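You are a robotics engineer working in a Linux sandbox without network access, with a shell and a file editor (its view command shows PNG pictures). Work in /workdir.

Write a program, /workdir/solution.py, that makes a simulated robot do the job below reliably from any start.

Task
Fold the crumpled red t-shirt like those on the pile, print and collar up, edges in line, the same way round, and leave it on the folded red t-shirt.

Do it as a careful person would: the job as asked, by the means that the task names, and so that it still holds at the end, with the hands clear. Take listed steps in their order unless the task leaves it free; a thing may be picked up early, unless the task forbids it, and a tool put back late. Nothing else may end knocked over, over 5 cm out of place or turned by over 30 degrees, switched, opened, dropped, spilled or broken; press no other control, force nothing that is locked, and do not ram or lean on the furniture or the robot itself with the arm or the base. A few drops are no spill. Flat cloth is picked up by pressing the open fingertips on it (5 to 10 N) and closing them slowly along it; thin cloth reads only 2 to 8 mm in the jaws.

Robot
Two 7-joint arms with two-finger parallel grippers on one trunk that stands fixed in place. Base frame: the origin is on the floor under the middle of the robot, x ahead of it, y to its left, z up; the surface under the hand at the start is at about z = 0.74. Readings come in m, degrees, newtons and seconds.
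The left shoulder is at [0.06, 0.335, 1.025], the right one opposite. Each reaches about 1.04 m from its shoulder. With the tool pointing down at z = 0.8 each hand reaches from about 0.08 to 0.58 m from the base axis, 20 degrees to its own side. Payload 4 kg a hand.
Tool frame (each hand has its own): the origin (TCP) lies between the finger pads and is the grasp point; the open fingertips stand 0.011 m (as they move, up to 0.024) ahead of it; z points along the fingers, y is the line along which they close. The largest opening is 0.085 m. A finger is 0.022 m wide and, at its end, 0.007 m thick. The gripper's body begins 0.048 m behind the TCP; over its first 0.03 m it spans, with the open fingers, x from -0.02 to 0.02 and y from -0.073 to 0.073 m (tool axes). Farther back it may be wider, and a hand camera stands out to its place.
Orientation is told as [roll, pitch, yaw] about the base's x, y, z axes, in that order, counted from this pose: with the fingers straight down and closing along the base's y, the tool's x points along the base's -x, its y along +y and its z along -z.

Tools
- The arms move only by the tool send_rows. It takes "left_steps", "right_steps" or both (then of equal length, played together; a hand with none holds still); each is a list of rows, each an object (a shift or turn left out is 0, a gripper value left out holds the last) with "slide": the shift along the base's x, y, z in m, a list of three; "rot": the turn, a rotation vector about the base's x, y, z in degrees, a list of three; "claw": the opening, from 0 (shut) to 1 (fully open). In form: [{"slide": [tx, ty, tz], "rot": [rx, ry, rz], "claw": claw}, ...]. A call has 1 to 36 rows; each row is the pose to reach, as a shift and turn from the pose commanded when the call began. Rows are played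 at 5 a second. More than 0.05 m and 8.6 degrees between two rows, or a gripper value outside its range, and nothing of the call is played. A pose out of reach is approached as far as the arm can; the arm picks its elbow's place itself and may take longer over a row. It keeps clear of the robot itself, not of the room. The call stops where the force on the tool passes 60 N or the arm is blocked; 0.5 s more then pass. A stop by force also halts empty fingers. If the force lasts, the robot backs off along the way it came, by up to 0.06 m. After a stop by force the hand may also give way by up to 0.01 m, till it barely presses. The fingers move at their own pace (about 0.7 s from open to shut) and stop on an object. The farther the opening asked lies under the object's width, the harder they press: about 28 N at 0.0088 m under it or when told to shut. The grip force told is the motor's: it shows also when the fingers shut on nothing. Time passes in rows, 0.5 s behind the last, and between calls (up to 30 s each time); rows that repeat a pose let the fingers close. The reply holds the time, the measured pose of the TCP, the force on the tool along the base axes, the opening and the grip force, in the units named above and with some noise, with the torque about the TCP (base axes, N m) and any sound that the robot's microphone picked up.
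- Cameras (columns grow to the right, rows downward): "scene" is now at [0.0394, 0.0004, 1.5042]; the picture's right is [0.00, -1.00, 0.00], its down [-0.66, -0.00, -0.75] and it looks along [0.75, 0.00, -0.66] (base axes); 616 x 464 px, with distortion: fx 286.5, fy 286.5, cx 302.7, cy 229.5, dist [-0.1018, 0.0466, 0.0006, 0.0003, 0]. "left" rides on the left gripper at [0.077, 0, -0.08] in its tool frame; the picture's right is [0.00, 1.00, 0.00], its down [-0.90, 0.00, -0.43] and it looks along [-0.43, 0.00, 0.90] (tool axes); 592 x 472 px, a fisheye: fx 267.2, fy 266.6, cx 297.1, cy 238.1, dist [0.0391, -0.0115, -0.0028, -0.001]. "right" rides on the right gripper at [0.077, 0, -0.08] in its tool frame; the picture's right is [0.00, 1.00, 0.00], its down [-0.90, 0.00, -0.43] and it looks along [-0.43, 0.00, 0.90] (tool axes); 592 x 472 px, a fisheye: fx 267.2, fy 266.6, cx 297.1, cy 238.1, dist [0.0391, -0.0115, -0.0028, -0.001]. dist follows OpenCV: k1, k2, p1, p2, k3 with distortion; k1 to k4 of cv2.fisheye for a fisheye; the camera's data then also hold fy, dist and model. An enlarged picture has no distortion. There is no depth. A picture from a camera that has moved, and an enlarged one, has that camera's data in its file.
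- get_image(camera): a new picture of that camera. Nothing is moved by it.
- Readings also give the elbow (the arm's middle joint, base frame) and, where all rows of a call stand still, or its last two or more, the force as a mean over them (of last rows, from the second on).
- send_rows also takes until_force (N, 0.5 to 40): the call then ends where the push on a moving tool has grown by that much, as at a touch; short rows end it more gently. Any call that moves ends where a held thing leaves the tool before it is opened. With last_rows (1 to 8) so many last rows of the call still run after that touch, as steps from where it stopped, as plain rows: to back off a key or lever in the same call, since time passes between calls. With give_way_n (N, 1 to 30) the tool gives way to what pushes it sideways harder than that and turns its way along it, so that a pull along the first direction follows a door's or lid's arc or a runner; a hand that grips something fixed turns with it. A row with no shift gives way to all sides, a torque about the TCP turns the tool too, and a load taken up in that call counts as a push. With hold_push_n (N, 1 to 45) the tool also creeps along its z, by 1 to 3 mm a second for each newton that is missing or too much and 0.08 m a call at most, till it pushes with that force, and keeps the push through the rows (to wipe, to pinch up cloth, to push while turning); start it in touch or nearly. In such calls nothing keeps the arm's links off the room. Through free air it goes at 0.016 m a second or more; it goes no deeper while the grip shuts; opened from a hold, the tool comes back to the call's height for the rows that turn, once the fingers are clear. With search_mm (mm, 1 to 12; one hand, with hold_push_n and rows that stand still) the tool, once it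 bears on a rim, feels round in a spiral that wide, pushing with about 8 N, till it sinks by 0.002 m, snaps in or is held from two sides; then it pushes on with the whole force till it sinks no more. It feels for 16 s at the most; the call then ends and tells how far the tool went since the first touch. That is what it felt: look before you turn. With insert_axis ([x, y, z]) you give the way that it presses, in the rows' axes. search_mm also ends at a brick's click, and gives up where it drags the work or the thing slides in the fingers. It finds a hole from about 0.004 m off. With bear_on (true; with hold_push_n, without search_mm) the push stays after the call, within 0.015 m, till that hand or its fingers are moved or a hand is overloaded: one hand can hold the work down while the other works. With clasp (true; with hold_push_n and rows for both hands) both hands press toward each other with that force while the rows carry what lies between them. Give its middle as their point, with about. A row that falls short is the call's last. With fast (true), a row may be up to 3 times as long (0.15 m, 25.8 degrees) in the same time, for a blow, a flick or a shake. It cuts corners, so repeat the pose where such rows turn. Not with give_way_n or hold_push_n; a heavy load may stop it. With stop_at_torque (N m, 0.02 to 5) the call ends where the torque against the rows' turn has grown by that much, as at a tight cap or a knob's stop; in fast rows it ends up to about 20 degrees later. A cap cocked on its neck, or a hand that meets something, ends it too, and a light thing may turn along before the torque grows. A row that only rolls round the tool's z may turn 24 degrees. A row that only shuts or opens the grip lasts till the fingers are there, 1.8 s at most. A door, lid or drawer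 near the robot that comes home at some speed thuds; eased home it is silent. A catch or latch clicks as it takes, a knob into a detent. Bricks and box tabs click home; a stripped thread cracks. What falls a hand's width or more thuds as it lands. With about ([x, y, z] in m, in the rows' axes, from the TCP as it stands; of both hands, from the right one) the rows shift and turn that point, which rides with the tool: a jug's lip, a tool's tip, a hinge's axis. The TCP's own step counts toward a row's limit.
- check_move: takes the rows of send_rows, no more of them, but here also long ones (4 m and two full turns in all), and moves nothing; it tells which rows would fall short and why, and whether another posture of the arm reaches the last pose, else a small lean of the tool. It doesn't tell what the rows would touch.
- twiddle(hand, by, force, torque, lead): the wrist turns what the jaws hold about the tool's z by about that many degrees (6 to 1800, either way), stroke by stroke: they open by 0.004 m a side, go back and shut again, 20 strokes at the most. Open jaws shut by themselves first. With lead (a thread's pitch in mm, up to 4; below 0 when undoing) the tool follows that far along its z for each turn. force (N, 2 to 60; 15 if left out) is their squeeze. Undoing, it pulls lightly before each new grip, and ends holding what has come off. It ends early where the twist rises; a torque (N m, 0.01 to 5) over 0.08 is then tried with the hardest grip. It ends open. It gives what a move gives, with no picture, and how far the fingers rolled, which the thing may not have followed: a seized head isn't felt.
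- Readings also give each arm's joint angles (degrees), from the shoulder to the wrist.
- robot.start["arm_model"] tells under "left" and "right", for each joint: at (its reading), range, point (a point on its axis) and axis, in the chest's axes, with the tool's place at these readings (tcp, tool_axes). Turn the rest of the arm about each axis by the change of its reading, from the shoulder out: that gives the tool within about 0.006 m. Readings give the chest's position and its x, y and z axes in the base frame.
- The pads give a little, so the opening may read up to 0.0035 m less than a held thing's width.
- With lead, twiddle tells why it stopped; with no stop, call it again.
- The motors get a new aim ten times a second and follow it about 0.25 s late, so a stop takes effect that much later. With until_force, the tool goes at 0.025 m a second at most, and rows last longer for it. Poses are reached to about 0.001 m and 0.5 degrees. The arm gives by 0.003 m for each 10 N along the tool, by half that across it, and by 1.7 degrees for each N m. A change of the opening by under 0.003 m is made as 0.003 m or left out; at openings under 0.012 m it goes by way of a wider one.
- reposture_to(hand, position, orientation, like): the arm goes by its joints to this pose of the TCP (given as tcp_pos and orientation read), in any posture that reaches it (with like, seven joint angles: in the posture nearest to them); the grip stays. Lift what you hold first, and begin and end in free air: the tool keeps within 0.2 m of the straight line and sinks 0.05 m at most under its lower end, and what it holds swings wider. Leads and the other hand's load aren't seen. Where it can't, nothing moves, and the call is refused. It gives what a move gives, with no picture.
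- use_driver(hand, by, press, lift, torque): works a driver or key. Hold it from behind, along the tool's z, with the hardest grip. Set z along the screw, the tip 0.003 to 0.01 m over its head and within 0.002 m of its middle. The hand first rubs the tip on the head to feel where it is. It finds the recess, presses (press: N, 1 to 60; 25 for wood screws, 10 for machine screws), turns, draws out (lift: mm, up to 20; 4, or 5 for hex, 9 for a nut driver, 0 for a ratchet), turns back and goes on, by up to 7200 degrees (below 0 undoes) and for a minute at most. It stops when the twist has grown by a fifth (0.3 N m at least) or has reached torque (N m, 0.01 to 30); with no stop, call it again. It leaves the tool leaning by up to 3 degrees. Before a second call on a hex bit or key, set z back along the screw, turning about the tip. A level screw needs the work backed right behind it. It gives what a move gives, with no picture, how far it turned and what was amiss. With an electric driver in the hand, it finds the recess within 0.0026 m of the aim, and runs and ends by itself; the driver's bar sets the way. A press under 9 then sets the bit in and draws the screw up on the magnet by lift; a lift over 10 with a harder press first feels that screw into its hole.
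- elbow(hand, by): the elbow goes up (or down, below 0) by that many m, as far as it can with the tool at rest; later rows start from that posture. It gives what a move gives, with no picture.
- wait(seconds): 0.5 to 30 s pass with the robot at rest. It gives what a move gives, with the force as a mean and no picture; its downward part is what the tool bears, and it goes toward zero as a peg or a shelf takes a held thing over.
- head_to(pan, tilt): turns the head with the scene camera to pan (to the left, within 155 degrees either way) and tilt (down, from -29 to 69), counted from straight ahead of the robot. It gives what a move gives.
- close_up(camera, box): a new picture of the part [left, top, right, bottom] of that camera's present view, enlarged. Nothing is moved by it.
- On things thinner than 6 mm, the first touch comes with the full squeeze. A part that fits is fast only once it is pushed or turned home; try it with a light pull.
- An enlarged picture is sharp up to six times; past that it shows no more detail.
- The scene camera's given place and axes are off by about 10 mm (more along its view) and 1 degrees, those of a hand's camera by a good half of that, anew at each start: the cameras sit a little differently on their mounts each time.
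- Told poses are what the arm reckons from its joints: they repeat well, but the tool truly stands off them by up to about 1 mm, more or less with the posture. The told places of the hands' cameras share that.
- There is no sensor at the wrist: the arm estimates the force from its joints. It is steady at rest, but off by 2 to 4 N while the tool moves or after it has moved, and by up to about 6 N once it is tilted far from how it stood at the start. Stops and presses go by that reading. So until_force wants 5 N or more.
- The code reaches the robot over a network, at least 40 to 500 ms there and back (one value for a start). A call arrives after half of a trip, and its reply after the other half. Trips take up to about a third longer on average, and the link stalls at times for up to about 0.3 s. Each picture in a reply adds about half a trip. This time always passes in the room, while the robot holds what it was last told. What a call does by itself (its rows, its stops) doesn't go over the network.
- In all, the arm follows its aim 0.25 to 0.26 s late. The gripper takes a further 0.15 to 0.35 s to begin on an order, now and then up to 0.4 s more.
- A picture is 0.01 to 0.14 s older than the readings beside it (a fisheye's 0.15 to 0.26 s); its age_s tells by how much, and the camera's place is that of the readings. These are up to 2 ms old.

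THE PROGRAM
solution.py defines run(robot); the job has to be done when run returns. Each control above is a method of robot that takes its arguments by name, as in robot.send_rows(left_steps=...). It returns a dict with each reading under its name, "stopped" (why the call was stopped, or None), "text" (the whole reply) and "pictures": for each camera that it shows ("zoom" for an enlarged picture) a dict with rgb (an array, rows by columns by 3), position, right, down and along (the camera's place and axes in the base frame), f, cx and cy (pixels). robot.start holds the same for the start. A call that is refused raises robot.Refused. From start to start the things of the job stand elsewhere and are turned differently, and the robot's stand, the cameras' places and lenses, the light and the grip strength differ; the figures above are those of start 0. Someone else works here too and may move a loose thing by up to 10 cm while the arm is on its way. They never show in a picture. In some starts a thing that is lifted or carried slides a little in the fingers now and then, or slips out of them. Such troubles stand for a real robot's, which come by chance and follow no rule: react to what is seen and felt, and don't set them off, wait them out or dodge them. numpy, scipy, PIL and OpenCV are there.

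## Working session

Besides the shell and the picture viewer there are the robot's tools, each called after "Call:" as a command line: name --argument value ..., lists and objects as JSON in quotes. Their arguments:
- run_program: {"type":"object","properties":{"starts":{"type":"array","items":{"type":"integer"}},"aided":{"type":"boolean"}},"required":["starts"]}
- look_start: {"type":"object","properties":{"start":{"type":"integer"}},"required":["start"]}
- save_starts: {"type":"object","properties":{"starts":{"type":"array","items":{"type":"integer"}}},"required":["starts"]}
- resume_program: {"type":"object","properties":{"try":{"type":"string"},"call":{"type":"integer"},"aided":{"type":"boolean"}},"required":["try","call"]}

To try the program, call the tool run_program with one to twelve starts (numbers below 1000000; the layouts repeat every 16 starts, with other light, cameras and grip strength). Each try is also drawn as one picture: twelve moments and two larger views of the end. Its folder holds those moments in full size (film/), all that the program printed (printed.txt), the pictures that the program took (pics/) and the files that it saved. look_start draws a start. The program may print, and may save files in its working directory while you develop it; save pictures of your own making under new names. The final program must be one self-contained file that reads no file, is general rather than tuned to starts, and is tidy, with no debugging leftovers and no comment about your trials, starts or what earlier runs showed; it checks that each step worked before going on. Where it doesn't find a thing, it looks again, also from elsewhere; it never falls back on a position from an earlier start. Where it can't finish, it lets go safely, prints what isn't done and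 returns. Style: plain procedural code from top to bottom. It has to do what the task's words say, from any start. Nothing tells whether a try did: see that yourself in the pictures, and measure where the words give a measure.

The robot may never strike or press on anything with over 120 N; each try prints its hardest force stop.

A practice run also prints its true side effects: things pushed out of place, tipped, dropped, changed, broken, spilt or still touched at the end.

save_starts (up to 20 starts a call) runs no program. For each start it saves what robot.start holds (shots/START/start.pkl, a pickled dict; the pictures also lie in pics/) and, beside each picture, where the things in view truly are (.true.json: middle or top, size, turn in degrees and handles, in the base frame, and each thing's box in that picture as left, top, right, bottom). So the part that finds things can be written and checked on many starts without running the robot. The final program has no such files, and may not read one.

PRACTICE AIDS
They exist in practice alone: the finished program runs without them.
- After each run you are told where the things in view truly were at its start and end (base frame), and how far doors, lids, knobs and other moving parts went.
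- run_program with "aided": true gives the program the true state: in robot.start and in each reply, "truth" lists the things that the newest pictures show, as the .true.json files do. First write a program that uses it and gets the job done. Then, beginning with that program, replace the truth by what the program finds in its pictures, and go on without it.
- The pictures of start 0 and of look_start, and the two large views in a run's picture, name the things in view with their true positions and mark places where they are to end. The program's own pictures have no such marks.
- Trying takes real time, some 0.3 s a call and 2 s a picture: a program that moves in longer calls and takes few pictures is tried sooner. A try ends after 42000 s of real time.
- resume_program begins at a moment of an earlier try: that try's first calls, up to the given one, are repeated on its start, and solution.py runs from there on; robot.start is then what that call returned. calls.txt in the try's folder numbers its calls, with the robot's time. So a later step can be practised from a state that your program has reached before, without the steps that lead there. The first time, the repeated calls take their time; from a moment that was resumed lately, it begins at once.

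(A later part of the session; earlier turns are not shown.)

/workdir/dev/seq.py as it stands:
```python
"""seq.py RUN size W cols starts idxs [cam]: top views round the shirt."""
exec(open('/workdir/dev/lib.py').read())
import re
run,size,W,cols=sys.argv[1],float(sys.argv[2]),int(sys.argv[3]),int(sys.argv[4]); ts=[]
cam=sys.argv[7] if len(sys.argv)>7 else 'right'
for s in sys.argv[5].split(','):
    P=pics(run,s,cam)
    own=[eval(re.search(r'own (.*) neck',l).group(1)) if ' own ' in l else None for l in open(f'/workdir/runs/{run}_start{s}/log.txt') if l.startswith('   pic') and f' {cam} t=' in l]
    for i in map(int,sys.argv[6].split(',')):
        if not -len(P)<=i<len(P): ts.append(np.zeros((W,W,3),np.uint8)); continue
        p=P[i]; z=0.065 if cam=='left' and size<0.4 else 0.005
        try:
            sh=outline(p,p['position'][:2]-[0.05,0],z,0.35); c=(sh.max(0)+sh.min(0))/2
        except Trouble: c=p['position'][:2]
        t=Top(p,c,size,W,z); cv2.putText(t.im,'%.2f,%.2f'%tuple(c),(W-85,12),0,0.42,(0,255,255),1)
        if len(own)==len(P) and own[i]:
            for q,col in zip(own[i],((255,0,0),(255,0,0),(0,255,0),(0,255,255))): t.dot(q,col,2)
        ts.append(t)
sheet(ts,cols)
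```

Call:
run_program --starts '[64,65,66,67,68,69,70,71,72,76,78,79]' --aided true

```text
start 64: the program ran to its end; ended at 1412 s after 418 calls; force stops 0; side effects: none; picture: runs/022_start64/film.png
truly, at the start (base frame, m): red pile top [0.666, 0.37, 0.794], turned -90.0 degrees; red t-shirt middle [0.628, -0.26, 0.766], its own corners (two of the hem, then the upper outer ends) [[0.62, -0.277, 0.741], [0.679, -0.247, 0.741], [0.717, -0.228, 0.745], [0.55, -0.321, 0.741]], the middle of its top edge [0.742, -0.267, 0.741], 24% lying open; folded red t-shirt middle [0.661, 0.366, 0.783], turned -89.0 degrees; folded red t-shirt middle [0.671, 0.37, 0.762], turned -91.0 degrees
truly, at the end (base frame, m): red pile top [0.666, 0.37, 0.794], turned -90.0 degrees; red t-shirt middle [0.582, -0.098, 0.756], its own corners (two of the hem, then the upper outer ends) [[0.632, -0.049, 0.742], [0.561, 0.082, 0.761], [0.583, -0.069, 0.741], [0.578, -0.317, 0.764]], the middle of its top edge [0.613, -0.199, 0.743], 37% lying open; folded red t-shirt middle [0.661, 0.366, 0.783], turned -89.0 degrees; folded red t-shirt middle [0.671, 0.37, 0.762], turned -91.0 degrees; shirt board middle [0.666, 0.37, 0.746], turned -90.0 degrees
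not done: the shirt would not lie flat

start 65: the program ran to its end; ended at 196 s after 92 calls; force stops 0; side effects: none; picture: runs/022_start65/film.png
truly, at the start (base frame, m): red pile top [0.516, 0.32, 0.794], turned -90.0 degrees; red t-shirt middle [0.579, -0.314, 0.766], its own corners (two of the hem, then the upper outer ends) [[0.578, -0.333, 0.741], [0.622, -0.283, 0.741], [0.65, -0.251, 0.745], [0.529, -0.399, 0.741]], the middle of its top edge [0.688, -0.278, 0.741], 24% lying open; folded red t-shirt middle [0.511, 0.315, 0.783], turned -89.0 degrees; folded red t-shirt middle [0.521, 0.319, 0.762], turned -91.0 degrees; shirt board middle [0.516, 0.32, 0.746], turned -90.0 degrees
truly, at the end (base frame, m): red pile top [0.516, 0.32, 0.794], turned -90.0 degrees; red t-shirt middle [0.509, 0.317, 0.808], its own corners (two of the hem, then the upper outer ends) [[0.599, 0.365, 0.803], [0.607, 0.288, 0.802], [0.55, 0.346, 0.822], [0.58, 0.362, 0.813]], the middle of its top edge [0.614, 0.296, 0.8], 28% lying open; folded red t-shirt middle [0.511, 0.315, 0.783], turned -89.0 degrees; folded red t-shirt middle [0.521, 0.319, 0.762], turned -91.0 degrees; shirt board middle [0.516, 0.32, 0.746], turned -90.0 degrees
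the shirt lies folded on the pile

start 66: the program ran to its end; ended at 1183 s after 365 calls; force stops 0; side effects: none; picture: runs/022_start66/film.png
truly, at the start (base frame, m): red pile top [0.516, 0.32, 0.794], turned -90.0 degrees; red t-shirt middle [0.544, -0.339, 0.766], its own corners (two of the hem, then the upper outer ends) [[0.545, -0.358, 0.741], [0.583, -0.303, 0.741], [0.606, -0.268, 0.745], [0.505, -0.43, 0.741]], the middle of its top edge [0.648, -0.29, 0.741], 24% lying open; folded red t-shirt middle [0.511, 0.316, 0.783], turned -89.0 degrees; folded red t-shirt middle [0.521, 0.32, 0.762], turned -91.0 degrees; shirt board middle [0.516, 0.32, 0.746], turned -90.0 degrees
truly, at the end (base frame, m): red pile top [0.516, 0.32, 0.794], turned -90.0 degrees; red t-shirt middle [0.518, 0.314, 0.806], its own corners (two of the hem, then the upper outer ends) [[0.606, 0.362, 0.798], [0.581, 0.277, 0.806], [0.576, 0.329, 0.815], [0.567, 0.37, 0.807]], the middle of its top edge [0.631, 0.279, 0.787], 32% lying open; folded red t-shirt middle [0.511, 0.315, 0.783], turned -89.0 degrees; folded red t-shirt middle [0.521, 0.32, 0.762], turned -91.0 degrees; shirt board middle [0.516, 0.32, 0.746], turned -90.0 degrees
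not done: its edges are not in line with the pile

start 67: the program ran to its end; ended at 219 s after 87 calls; force stops 0; side effects: none; picture: runs/022_start67/film.png
truly, at the start (base frame, m): red pile top [0.516, 0.32, 0.794], turned -90.0 degrees; red t-shirt middle [0.516, -0.38, 0.766], its own corners (two of the hem, then the upper outer ends) [[0.506, -0.396, 0.741], [0.569, -0.373, 0.741], [0.609, -0.359, 0.745], [0.432, -0.431, 0.741]], the middle of its top edge [0.629, -0.401, 0.741], 24% lying open; folded red t-shirt middle [0.511, 0.316, 0.783], turned -89.0 degrees; folded red t-shirt middle [0.521, 0.32, 0.762], turned -91.0 degrees; shirt board middle [0.516, 0.32, 0.746], turned -90.0 degrees
truly, at the end (base frame, m): red pile top [0.516, 0.32, 0.794], turned -90.0 degrees; red t-shirt middle [0.507, 0.322, 0.805], its own corners (two of the hem, then the upper outer ends) [[0.589, 0.382, 0.799], [0.59, 0.291, 0.8], [0.539, 0.348, 0.808], [0.579, 0.34, 0.808]], the middle of its top edge [0.626, 0.32, 0.794], 31% lying open; folded red t-shirt middle [0.511, 0.316, 0.783], turned -89.0 degrees; folded red t-shirt middle [0.521, 0.32, 0.762], turned -91.0 degrees; shirt board middle [0.516, 0.32, 0.746], turned -90.0 degrees
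the shirt lies folded on the pile

start 68: the program ran to its end; ended at 690 s after 252 calls; force stops 0; side effects: none; picture: runs/022_start68/film.png
truly, at the start (base frame, m): red pile top [0.565, 0.365, 0.794], turned -91.0 degrees; red t-shirt middle [0.601, -0.26, 0.766], its own corners (two of the hem, then the upper outer ends) [[0.597, -0.279, 0.741], [0.649, -0.237, 0.741], [0.682, -0.21, 0.745], [0.538, -0.336, 0.741]], the middle of its top edge [0.715, -0.243, 0.741], 24% lying open; folded red t-shirt middle [0.559, 0.36, 0.783], turned -90.0 degrees; folded red t-shirt middle [0.569, 0.363, 0.762], turned -93.0 degrees; shirt board middle [0.565, 0.365, 0.746], turned -91.0 degrees
truly, at the end (base frame, m): red pile top [0.565, 0.365, 0.794], turned -91.0 degrees; red t-shirt middle [0.555, 0.357, 0.807], its own corners (two of the hem, then the upper outer ends) [[0.657, 0.381, 0.804], [0.624, 0.307, 0.803], [0.62, 0.368, 0.811], [0.529, 0.346, 0.799]], the middle of its top edge [0.677, 0.347, 0.789], 29% lying open; folded red t-shirt middle [0.559, 0.36, 0.783], turned -90.0 degrees; folded red t-shirt middle [0.569, 0.363, 0.762], turned -93.0 degrees; shirt board middle [0.565, 0.365, 0.746], turned -91.0 degrees
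the shirt lies folded on the pile

start 69: the program ran to its end; ended at 1555 s after 423 calls; force stops 0; side effects: none; picture: runs/022_start69/film.png
truly, at the start (base frame, m): red pile top [0.516, 0.52, 0.794], turned -90.0 degrees; red t-shirt middle [0.533, -0.163, 0.766], its own corners (two of the hem, then the upper outer ends) [[0.531, -0.182, 0.741], [0.578, -0.134, 0.741], [0.608, -0.104, 0.745], [0.479, -0.245, 0.741]], the middle of its top edge [0.644, -0.133, 0.741], 24% lying open; folded red t-shirt middle [0.511, 0.516, 0.783], turned -89.0 degrees; folded red t-shirt middle [0.521, 0.52, 0.762], turned -91.0 degrees; shirt board middle [0.516, 0.52, 0.746], turned -90.0 degrees
truly, at the end (base frame, m): red pile top [0.516, 0.52, 0.794], turned -90.0 degrees; red t-shirt middle [0.599, 0.044, 0.753], its own corners (two of the hem, then the upper outer ends) [[0.56, 0.096, 0.744], [0.608, 0.269, 0.745], [0.768, 0.176, 0.741], [0.606, -0.199, 0.757]], the middle of its top edge [0.696, -0.074, 0.743], 54% lying open; folded red t-shirt middle [0.511, 0.516, 0.783], turned -89.0 degrees; folded red t-shirt middle [0.521, 0.52, 0.762], turned -91.0 degrees; shirt board middle [0.516, 0.52, 0.746], turned -90.0 degrees
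not done: the shirt would not lie flat

start 70: the program ran to its end; ended at 1433 s after 427 calls; force stops 0; side effects: none; picture: runs/022_start70/film.png
truly, at the start (base frame, m): red pile top [0.516, 0.32, 0.794], turned -90.0 degrees; red t-shirt middle [0.56, -0.315, 0.766], its own corners (two of the hem, then the upper outer ends) [[0.547, -0.33, 0.741], [0.613, -0.317, 0.741], [0.654, -0.308, 0.745], [0.468, -0.353, 0.741]], the middle of its top edge [0.668, -0.353, 0.741], 24% lying open; folded red t-shirt middle [0.511, 0.316, 0.783], turned -89.0 degrees; folded red t-shirt middle [0.521, 0.32, 0.762], turned -91.0 degrees; shirt board middle [0.516, 0.32, 0.746], turned -90.0 degrees
truly, at the end (base frame, m): red pile top [0.516, 0.32, 0.794], turned -90.0 degrees; red t-shirt middle [0.444, -0.144, 0.753], its own corners (two of the hem, then the upper outer ends) [[0.474, -0.132, 0.744], [0.618, -0.298, 0.744], [0.623, -0.076, 0.747], [0.338, -0.032, 0.753]], the middle of its top edge [0.421, -0.04, 0.741], 42% lying open; folded red t-shirt middle [0.511, 0.316, 0.783], turned -89.0 degrees; folded red t-shirt middle [0.521, 0.32, 0.762], turned -91.0 degrees; shirt board middle [0.516, 0.32, 0.746], turned -90.0 degrees
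not done: the shirt would not lie flat

start 71: the program ran to its end; ended at 187 s after 87 calls; force stops 0; side effects: none; picture: runs/022_start71/film.png
truly, at the start (base frame, m): red pile top [0.566, 0.37, 0.794], turned -90.0 degrees; red t-shirt middle [0.526, -0.3, 0.766], its own corners (two of the hem, then the upper outer ends) [[0.523, -0.318, 0.741], [0.572, -0.272, 0.741], [0.602, -0.243, 0.745], [0.469, -0.38, 0.741]], the middle of its top edge [0.638, -0.273, 0.741], 24% lying open; folded red t-shirt middle [0.561, 0.365, 0.783], turned -89.0 degrees; folded red t-shirt middle [0.571, 0.369, 0.762], turned -91.0 degrees; shirt board middle [0.566, 0.37, 0.746], turned -90.0 degrees
truly, at the end (base frame, m): red pile top [0.566, 0.37, 0.794], turned -90.0 degrees; red t-shirt middle [0.558, 0.36, 0.807], its own corners (two of the hem, then the upper outer ends) [[0.638, 0.448, 0.798], [0.649, 0.316, 0.802], [0.58, 0.368, 0.814], [0.568, 0.381, 0.803]], the middle of its top edge [0.67, 0.354, 0.795], 31% lying open; folded red t-shirt middle [0.561, 0.365, 0.783], turned -89.0 degrees; folded red t-shirt middle [0.571, 0.369, 0.762], turned -91.0 degrees; shirt board middle [0.566, 0.37, 0.746], turned -90.0 degrees
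the shirt lies folded on the pile

start 72: the program ran to its end; ended at 179 s after 87 calls; force stops 0; side effects: none; picture: runs/022_start72/film.png
truly, at the start (base frame, m): red pile top [0.615, 0.34, 0.794], turned -98.0 degrees; red t-shirt middle [0.588, -0.369, 0.766], its own corners (two of the hem, then the upper outer ends) [[0.582, -0.387, 0.741], [0.639, -0.352, 0.741], [0.674, -0.33, 0.745], [0.516, -0.437, 0.741]], the middle of its top edge [0.703, -0.367, 0.741], 24% lying open; folded red t-shirt middle [0.609, 0.336, 0.783], turned -97.0 degrees; folded red t-shirt middle [0.619, 0.333, 0.762], turned -99.0 degrees; shirt board middle [0.615, 0.34, 0.746], turned -98.0 degrees
truly, at the end (base frame, m): red pile top [0.615, 0.34, 0.794], turned -98.0 degrees; red t-shirt middle [0.623, 0.334, 0.805], its own corners (two of the hem, then the upper outer ends) [[0.714, 0.38, 0.796], [0.66, 0.25, 0.806], [0.663, 0.319, 0.807], [0.727, 0.37, 0.799]], the middle of its top edge [0.729, 0.318, 0.777], 33% lying open; folded red t-shirt middle [0.609, 0.336, 0.783], turned -97.0 degrees; folded red t-shirt middle [0.619, 0.333, 0.762], turned -99.0 degrees; shirt board middle [0.615, 0.34, 0.746], turned -98.0 degrees
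the shirt lies folded on the pile

start 76: the program ran to its end; ended at 1407 s after 422 calls; force stops 0; side effects: none; picture: runs/022_start76/film.png
truly, at the start (base frame, m): red pile top [0.466, 0.37, 0.794], turned -90.0 degrees; red t-shirt middle [0.49, -0.259, 0.766], its own corners (two of the hem, then the upper outer ends) [[0.484, -0.277, 0.741], [0.54, -0.24, 0.741], [0.575, -0.217, 0.745], [0.42, -0.328, 0.741]], the middle of its top edge [0.605, -0.253, 0.741], 24% lying open; folded red t-shirt middle [0.461, 0.365, 0.783], turned -89.0 degrees; folded red t-shirt middle [0.471, 0.369, 0.762], turned -91.0 degrees; shirt board middle [0.466, 0.37, 0.746], turned -90.0 degrees
truly, at the end (base frame, m): red pile top [0.466, 0.37, 0.794], turned -90.0 degrees; red t-shirt middle [0.582, -0.11, 0.753], its own corners (two of the hem, then the upper outer ends) [[0.674, -0.07, 0.749], [0.54, -0.24, 0.767], [0.641, -0.276, 0.741], [0.608, 0.156, 0.743]], the middle of its top edge [0.614, -0.03, 0.742], 32% lying open; folded red t-shirt middle [0.461, 0.365, 0.783], turned -89.0 degrees; folded red t-shirt middle [0.471, 0.369, 0.762], turned -91.0 degrees; shirt board middle [0.466, 0.37, 0.746], turned -90.0 degrees
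trying again: the collar is not to be seen
not done: the shirt would not lie flat

start 78: the program ran to its end; ended at 1417 s after 420 calls; force stops 0; side effects: none; picture: runs/022_start78/film.png
truly, at the start (base frame, m): red pile top [0.516, 0.292, 0.794], turned -95.0 degrees; red t-shirt middle [0.548, -0.3, 0.766], its own corners (two of the hem, then the upper outer ends) [[0.544, -0.319, 0.741], [0.596, -0.278, 0.741], [0.629, -0.251, 0.745], [0.484, -0.375, 0.741]], the middle of its top edge [0.662, -0.285, 0.741], 24% lying open; folded red t-shirt middle [0.51, 0.288, 0.783], turned -94.0 degrees; folded red t-shirt middle [0.52, 0.287, 0.762], turned -97.0 degrees; shirt board middle [0.516, 0.292, 0.746], turned -95.0 degrees
truly, at the end (base frame, m): red pile top [0.516, 0.292, 0.794], turned -95.0 degrees; red t-shirt middle [0.495, -0.191, 0.753], its own corners (two of the hem, then the upper outer ends) [[0.481, -0.129, 0.742], [0.451, 0.062, 0.742], [0.559, -0.242, 0.755], [0.558, -0.347, 0.741]], the middle of its top edge [0.419, -0.365, 0.744], 44% lying open; folded red t-shirt middle [0.51, 0.288, 0.783], turned -94.0 degrees; folded red t-shirt middle [0.52, 0.287, 0.762], turned -97.0 degrees; shirt board middle [0.516, 0.292, 0.746], turned -95.0 degrees
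not done: the shirt would not lie flat

start 79: the program ran to its end; ended at 234 s after 94 calls; force stops 0; side effects: none; picture: runs/022_start79/film.png
truly, at the start (base frame, m): red pile top [0.516, 0.42, 0.794], turned -90.0 degrees; red t-shirt middle [0.502, -0.209, 0.766], its own corners (two of the hem, then the upper outer ends) [[0.493, -0.225, 0.741], [0.555, -0.2, 0.741], [0.594, -0.183, 0.745], [0.42, -0.264, 0.741]], the middle of its top edge [0.616, -0.224, 0.741], 24% lying open; folded red t-shirt middle [0.511, 0.416, 0.783], turned -89.0 degrees; folded red t-shirt middle [0.521, 0.42, 0.762], turned -91.0 degrees; shirt board middle [0.516, 0.42, 0.746], turned -90.0 degrees
truly, at the end (base frame, m): red pile top [0.516, 0.42, 0.794], turned -90.0 degrees; red t-shirt middle [0.511, 0.412, 0.806], its own corners (two of the hem, then the upper outer ends) [[0.572, 0.504, 0.795], [0.581, 0.382, 0.806], [0.539, 0.437, 0.816], [0.586, 0.484, 0.8]], the middle of its top edge [0.63, 0.362, 0.784], 34% lying open; folded red t-shirt middle [0.511, 0.415, 0.783], turned -89.0 degrees; folded red t-shirt middle [0.521, 0.42, 0.762], turned -91.0 degrees; shirt board middle [0.516, 0.42, 0.746], turned -90.0 degrees
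not done: its edges are not in line with the pile
```

```bash
cd /workdir/runs; for s in 64 65 66 67 68 69 70 71 72 76 78 79; do echo "== $s"; grep -E 'NOTE (tips|collar|flat)|TROUBLE' 022_start$s/log.txt | head -4 | cut -c6-150; done; cd ../dev; python3 seq.py 022 0.6 257 7 64,66,68,69,70,76,78 2,3,4,5,6,7,8
```

```text
== 64
tips [0.559, 0.138] [0.523, -0.327] 0.467
collar [0.509, -0.165] [0.53, -0.251] [0.681, -0.208]
tips [0.553, 0.12] [0.539, -0.307] 0.428
tips [0.546, 0.121] [0.601, -0.303] 0.427
== 65
tips [0.449, 0.09] [0.455, -0.359] 0.449
collar [0.511, -0.053] [0.513, -0.154] [0.768, -0.103]
flat [0.317, -0.107] -176.614 [0.421, 0.427, 0.429] [0.312, 0.307, 0.307] [0.214, 0.244] area 0.133
== 66
tips [0.444, 0.086] [0.524, -0.359] 0.453
tips [0.45, 0.074] [0.479, -0.341] 0.416
tips [0.44, 0.079] [0.503, -0.393] 0.476
tips [0.446, 0.08] [0.439, -0.353] 0.433
== 67
tips [0.45, 0.097] [0.402, -0.329] 0.429
collar [0.502, -0.041] [0.497, -0.139] [0.737, -0.09]
flat [0.315, -0.104] -178.286 [0.414, 0.419, 0.421] [0.314, 0.309, 0.303] [0.232, 0.231] area 0.133
== 68
tips [0.455, 0.146] [0.454, -0.293] 0.44
tips [0.462, 0.144] [0.504, -0.314] 0.459
tips [0.451, 0.145] [0.478, -0.287] 0.433
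tips [0.456, 0.149] [0.453, -0.285] 0.434
== 69
collar [0.406, 0.044] [0.401, -0.063] [0.588, -0.009]
tips [0.446, 0.26] [0.431, -0.153] 0.414
tips [0.446, 0.25] [0.496, -0.21] 0.463
tips [0.443, 0.248] [0.558, -0.201] 0.464
== 70
tips [0.445, 0.123] [0.41, -0.339] 0.464
tips [0.436, 0.12] [0.456, -0.305] 0.426
tips [0.444, 0.114] [0.457, -0.34] 0.453
collar [0.513, -0.214] [0.517, -0.316] [0.646, -0.265]
== 71
tips [0.447, 0.171] [0.446, -0.288] 0.46
collar [0.521, -0.002] [0.525, -0.101] [0.792, -0.052]
flat [0.348, -0.045] 179.181 [0.426, 0.431, 0.432] [0.312, 0.312, 0.307] [0.221, 0.23] area 0.135
== 72
tips [0.512, 0.14] [0.503, -0.295] 0.435
collar [0.613, 0.002] [0.614, -0.097] [0.837, -0.047]
flat [0.412, -0.071] -175.695 [0.421, 0.421, 0.414] [0.306, 0.307, 0.304] [0.218, 0.224] area 0.128
== 76
tips [0.446, 0.131] [0.501, -0.306] 0.441
LE pull_open<lay_flat the collar is not to be seen
tips [0.445, 0.13] [0.486, -0.337] 0.468
tips [0.445, 0.131] [0.498, -0.309] 0.443
== 78
tips [0.442, 0.073] [0.509, -0.376] 0.455
collar [0.51, -0.1] [0.499, -0.187] [0.754, -0.144]
tips [0.44, 0.066] [0.503, -0.38] 0.45
tips [0.455, 0.064] [0.448, -0.367] 0.431
== 79
tips [0.443, 0.227] [0.383, -0.223] 0.454
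collar [0.506, 0.064] [0.51, -0.035] [0.752, 0.014]
flat [0.317, 0.016] -179.603 [0.428, 0.431, 0.432] [0.313, 0.311, 0.31] [0.231, 0.227] area 0.136
```

View /tmp/m.png

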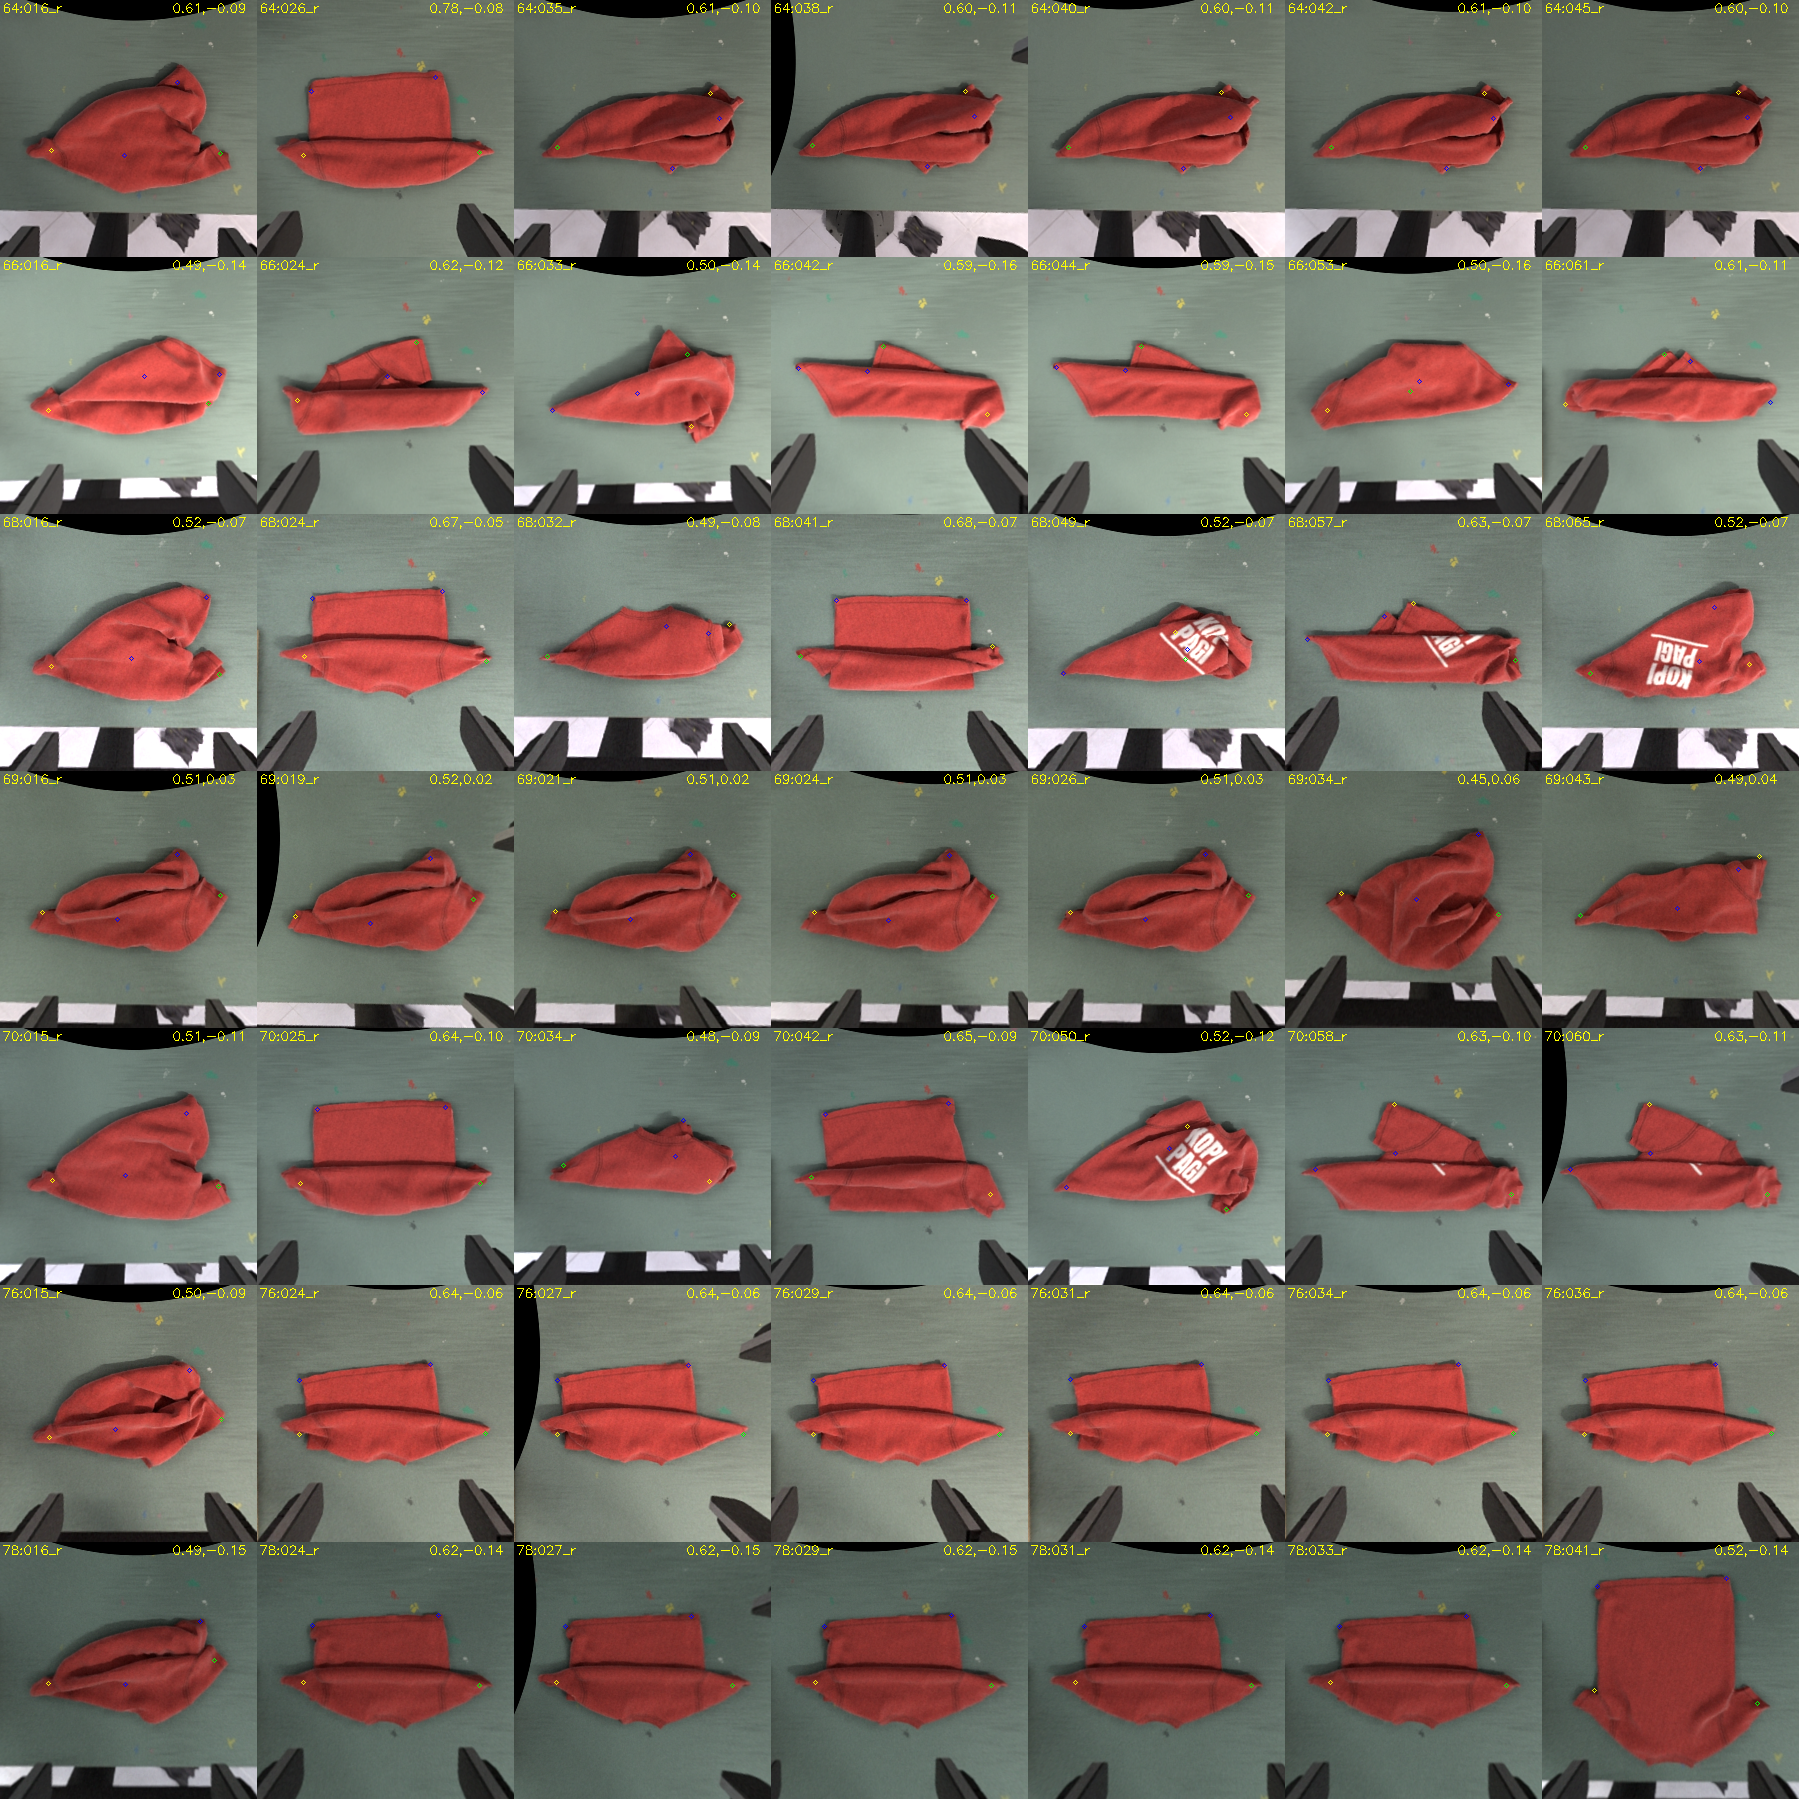

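```bash
cd /workdir/dev; for s in 65 67 71 72 79 66 68; do echo "== $s"; grep -E 'NOTE (layout|strip|packet|final)' ../runs/022_start$s/log.txt | cut -c6-170; done; python3 seq.py 022 0.52 257 7 65,67,71,72,79,66,68 -7; cp /tmp/m.png /tmp/m0.png; python3 seq.py 022 0.52 257 7 65,67,71,72,79,66,68 -4; cp /tmp/m.png /tmp/m1.png; python3 seq.py 022 0.48 257 7 65,67,71,72,79,66,68 -3; cp /tmp/m.png /tmp/m2.png; python3 seq.py 022 0.32 257 7 65,67,71,72,79,66,68 -1; cp /tmp/m.png /tmp/m3.png;  python3 seq.py 022 0.32 257 7 65,67,71,72,79,66,68 -1 left; python3 -c "
import cv2,numpy as np
cv2.imwrite('/tmp/m.png',np.vstack([cv2.imread('/tmp/m%s.png'%k) for k in ('0','1','2','3','')]))"
```

```text
== 65
layout 1 None
strip [0.313, -0.108] -178.718 [[0.082, -0.071], [0.092, -0.075], [0.099, -0.08], [0.093, -0.084], [0.082, -0.084]]
packet [0.417, -0.092] -179.912 0.213 0.192
final [0.003, -0.001, 0.018, 0.009] print 0.191
== 67
layout 3 {'cufflean': 30, 'cuffz': 0.02, 'cuffz2': 0.028}
strip [0.315, -0.102] 179.897 [[0.08, -0.096], [0.086, -0.094], [0.096, -0.088], [0.094, -0.085], [0.083, -0.083]]
packet [0.419, -0.1] -177.314 0.212 0.189
final [0.014, 0.003, 0.023, 0.009] print 0.2
== 71
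layout 7 {'cuffcomb': 0.035}
strip [0.356, -0.037] 176.298 [[0.089, -0.092], [0.102, -0.093], [0.102, -0.08], [0.084, -0.084], [0.077, -0.081]]
packet [0.461, -0.028] 177.326 0.206 0.218
final [0.012, 0.001, 0.014, 0.024] print 0.182
== 72
layout 8 {'cufflean': 40, 'cuffz': 0.022, 'cuffz2': 0.03, 'cuffcomb': 0.015}
strip [0.419, -0.068] -178.245 [[0.088, -0.095], [0.09, -0.095], [0.091, -0.094], [0.086, -0.085], [0.077, -0.078]]
packet [0.521, -0.062] -176.131 0.212 0.2
final [0.016, -0.002, 0.017, 0.025] print 0.187
== 79
layout 15 {'hemz': 0.036}
strip [0.321, 0.028] 176.349 [[0.082, -0.072], [0.102, -0.085], [0.106, -0.09], [0.089, -0.085], [0.079, -0.082]]
packet [0.431, 0.04] 171.375 0.214 0.21
packet [0.421, 0.035] 176.153 0.21 0.209
final [0.017, 0.006, 0.026, 0.024] print 0.169
== 66
layout 2 {'cufflean': 30}
strip [0.321, -0.108] -177.538 [[0.094, -0.085], [0.088, -0.09], [0.083, -0.092], [0.087, -0.084], [0.081, -0.081]]
packet [0.426, -0.1] -177.963 0.215 0.188
final [0.012, 0.003, 0.016, 0.027] print 0.189
== 68
layout 4 {'cuffat': 0.35}
strip [0.4, -0.08] -170.423 [[0.08, -0.086], [0.088, -0.09], [0.099, -0.086], [0.086, -0.078], [0.077, -0.076]]
packet [0.5, -0.06] -166.34 0.216 0.194
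final [0.015, -0.001, 0.008, 0.023] print 0.189
```

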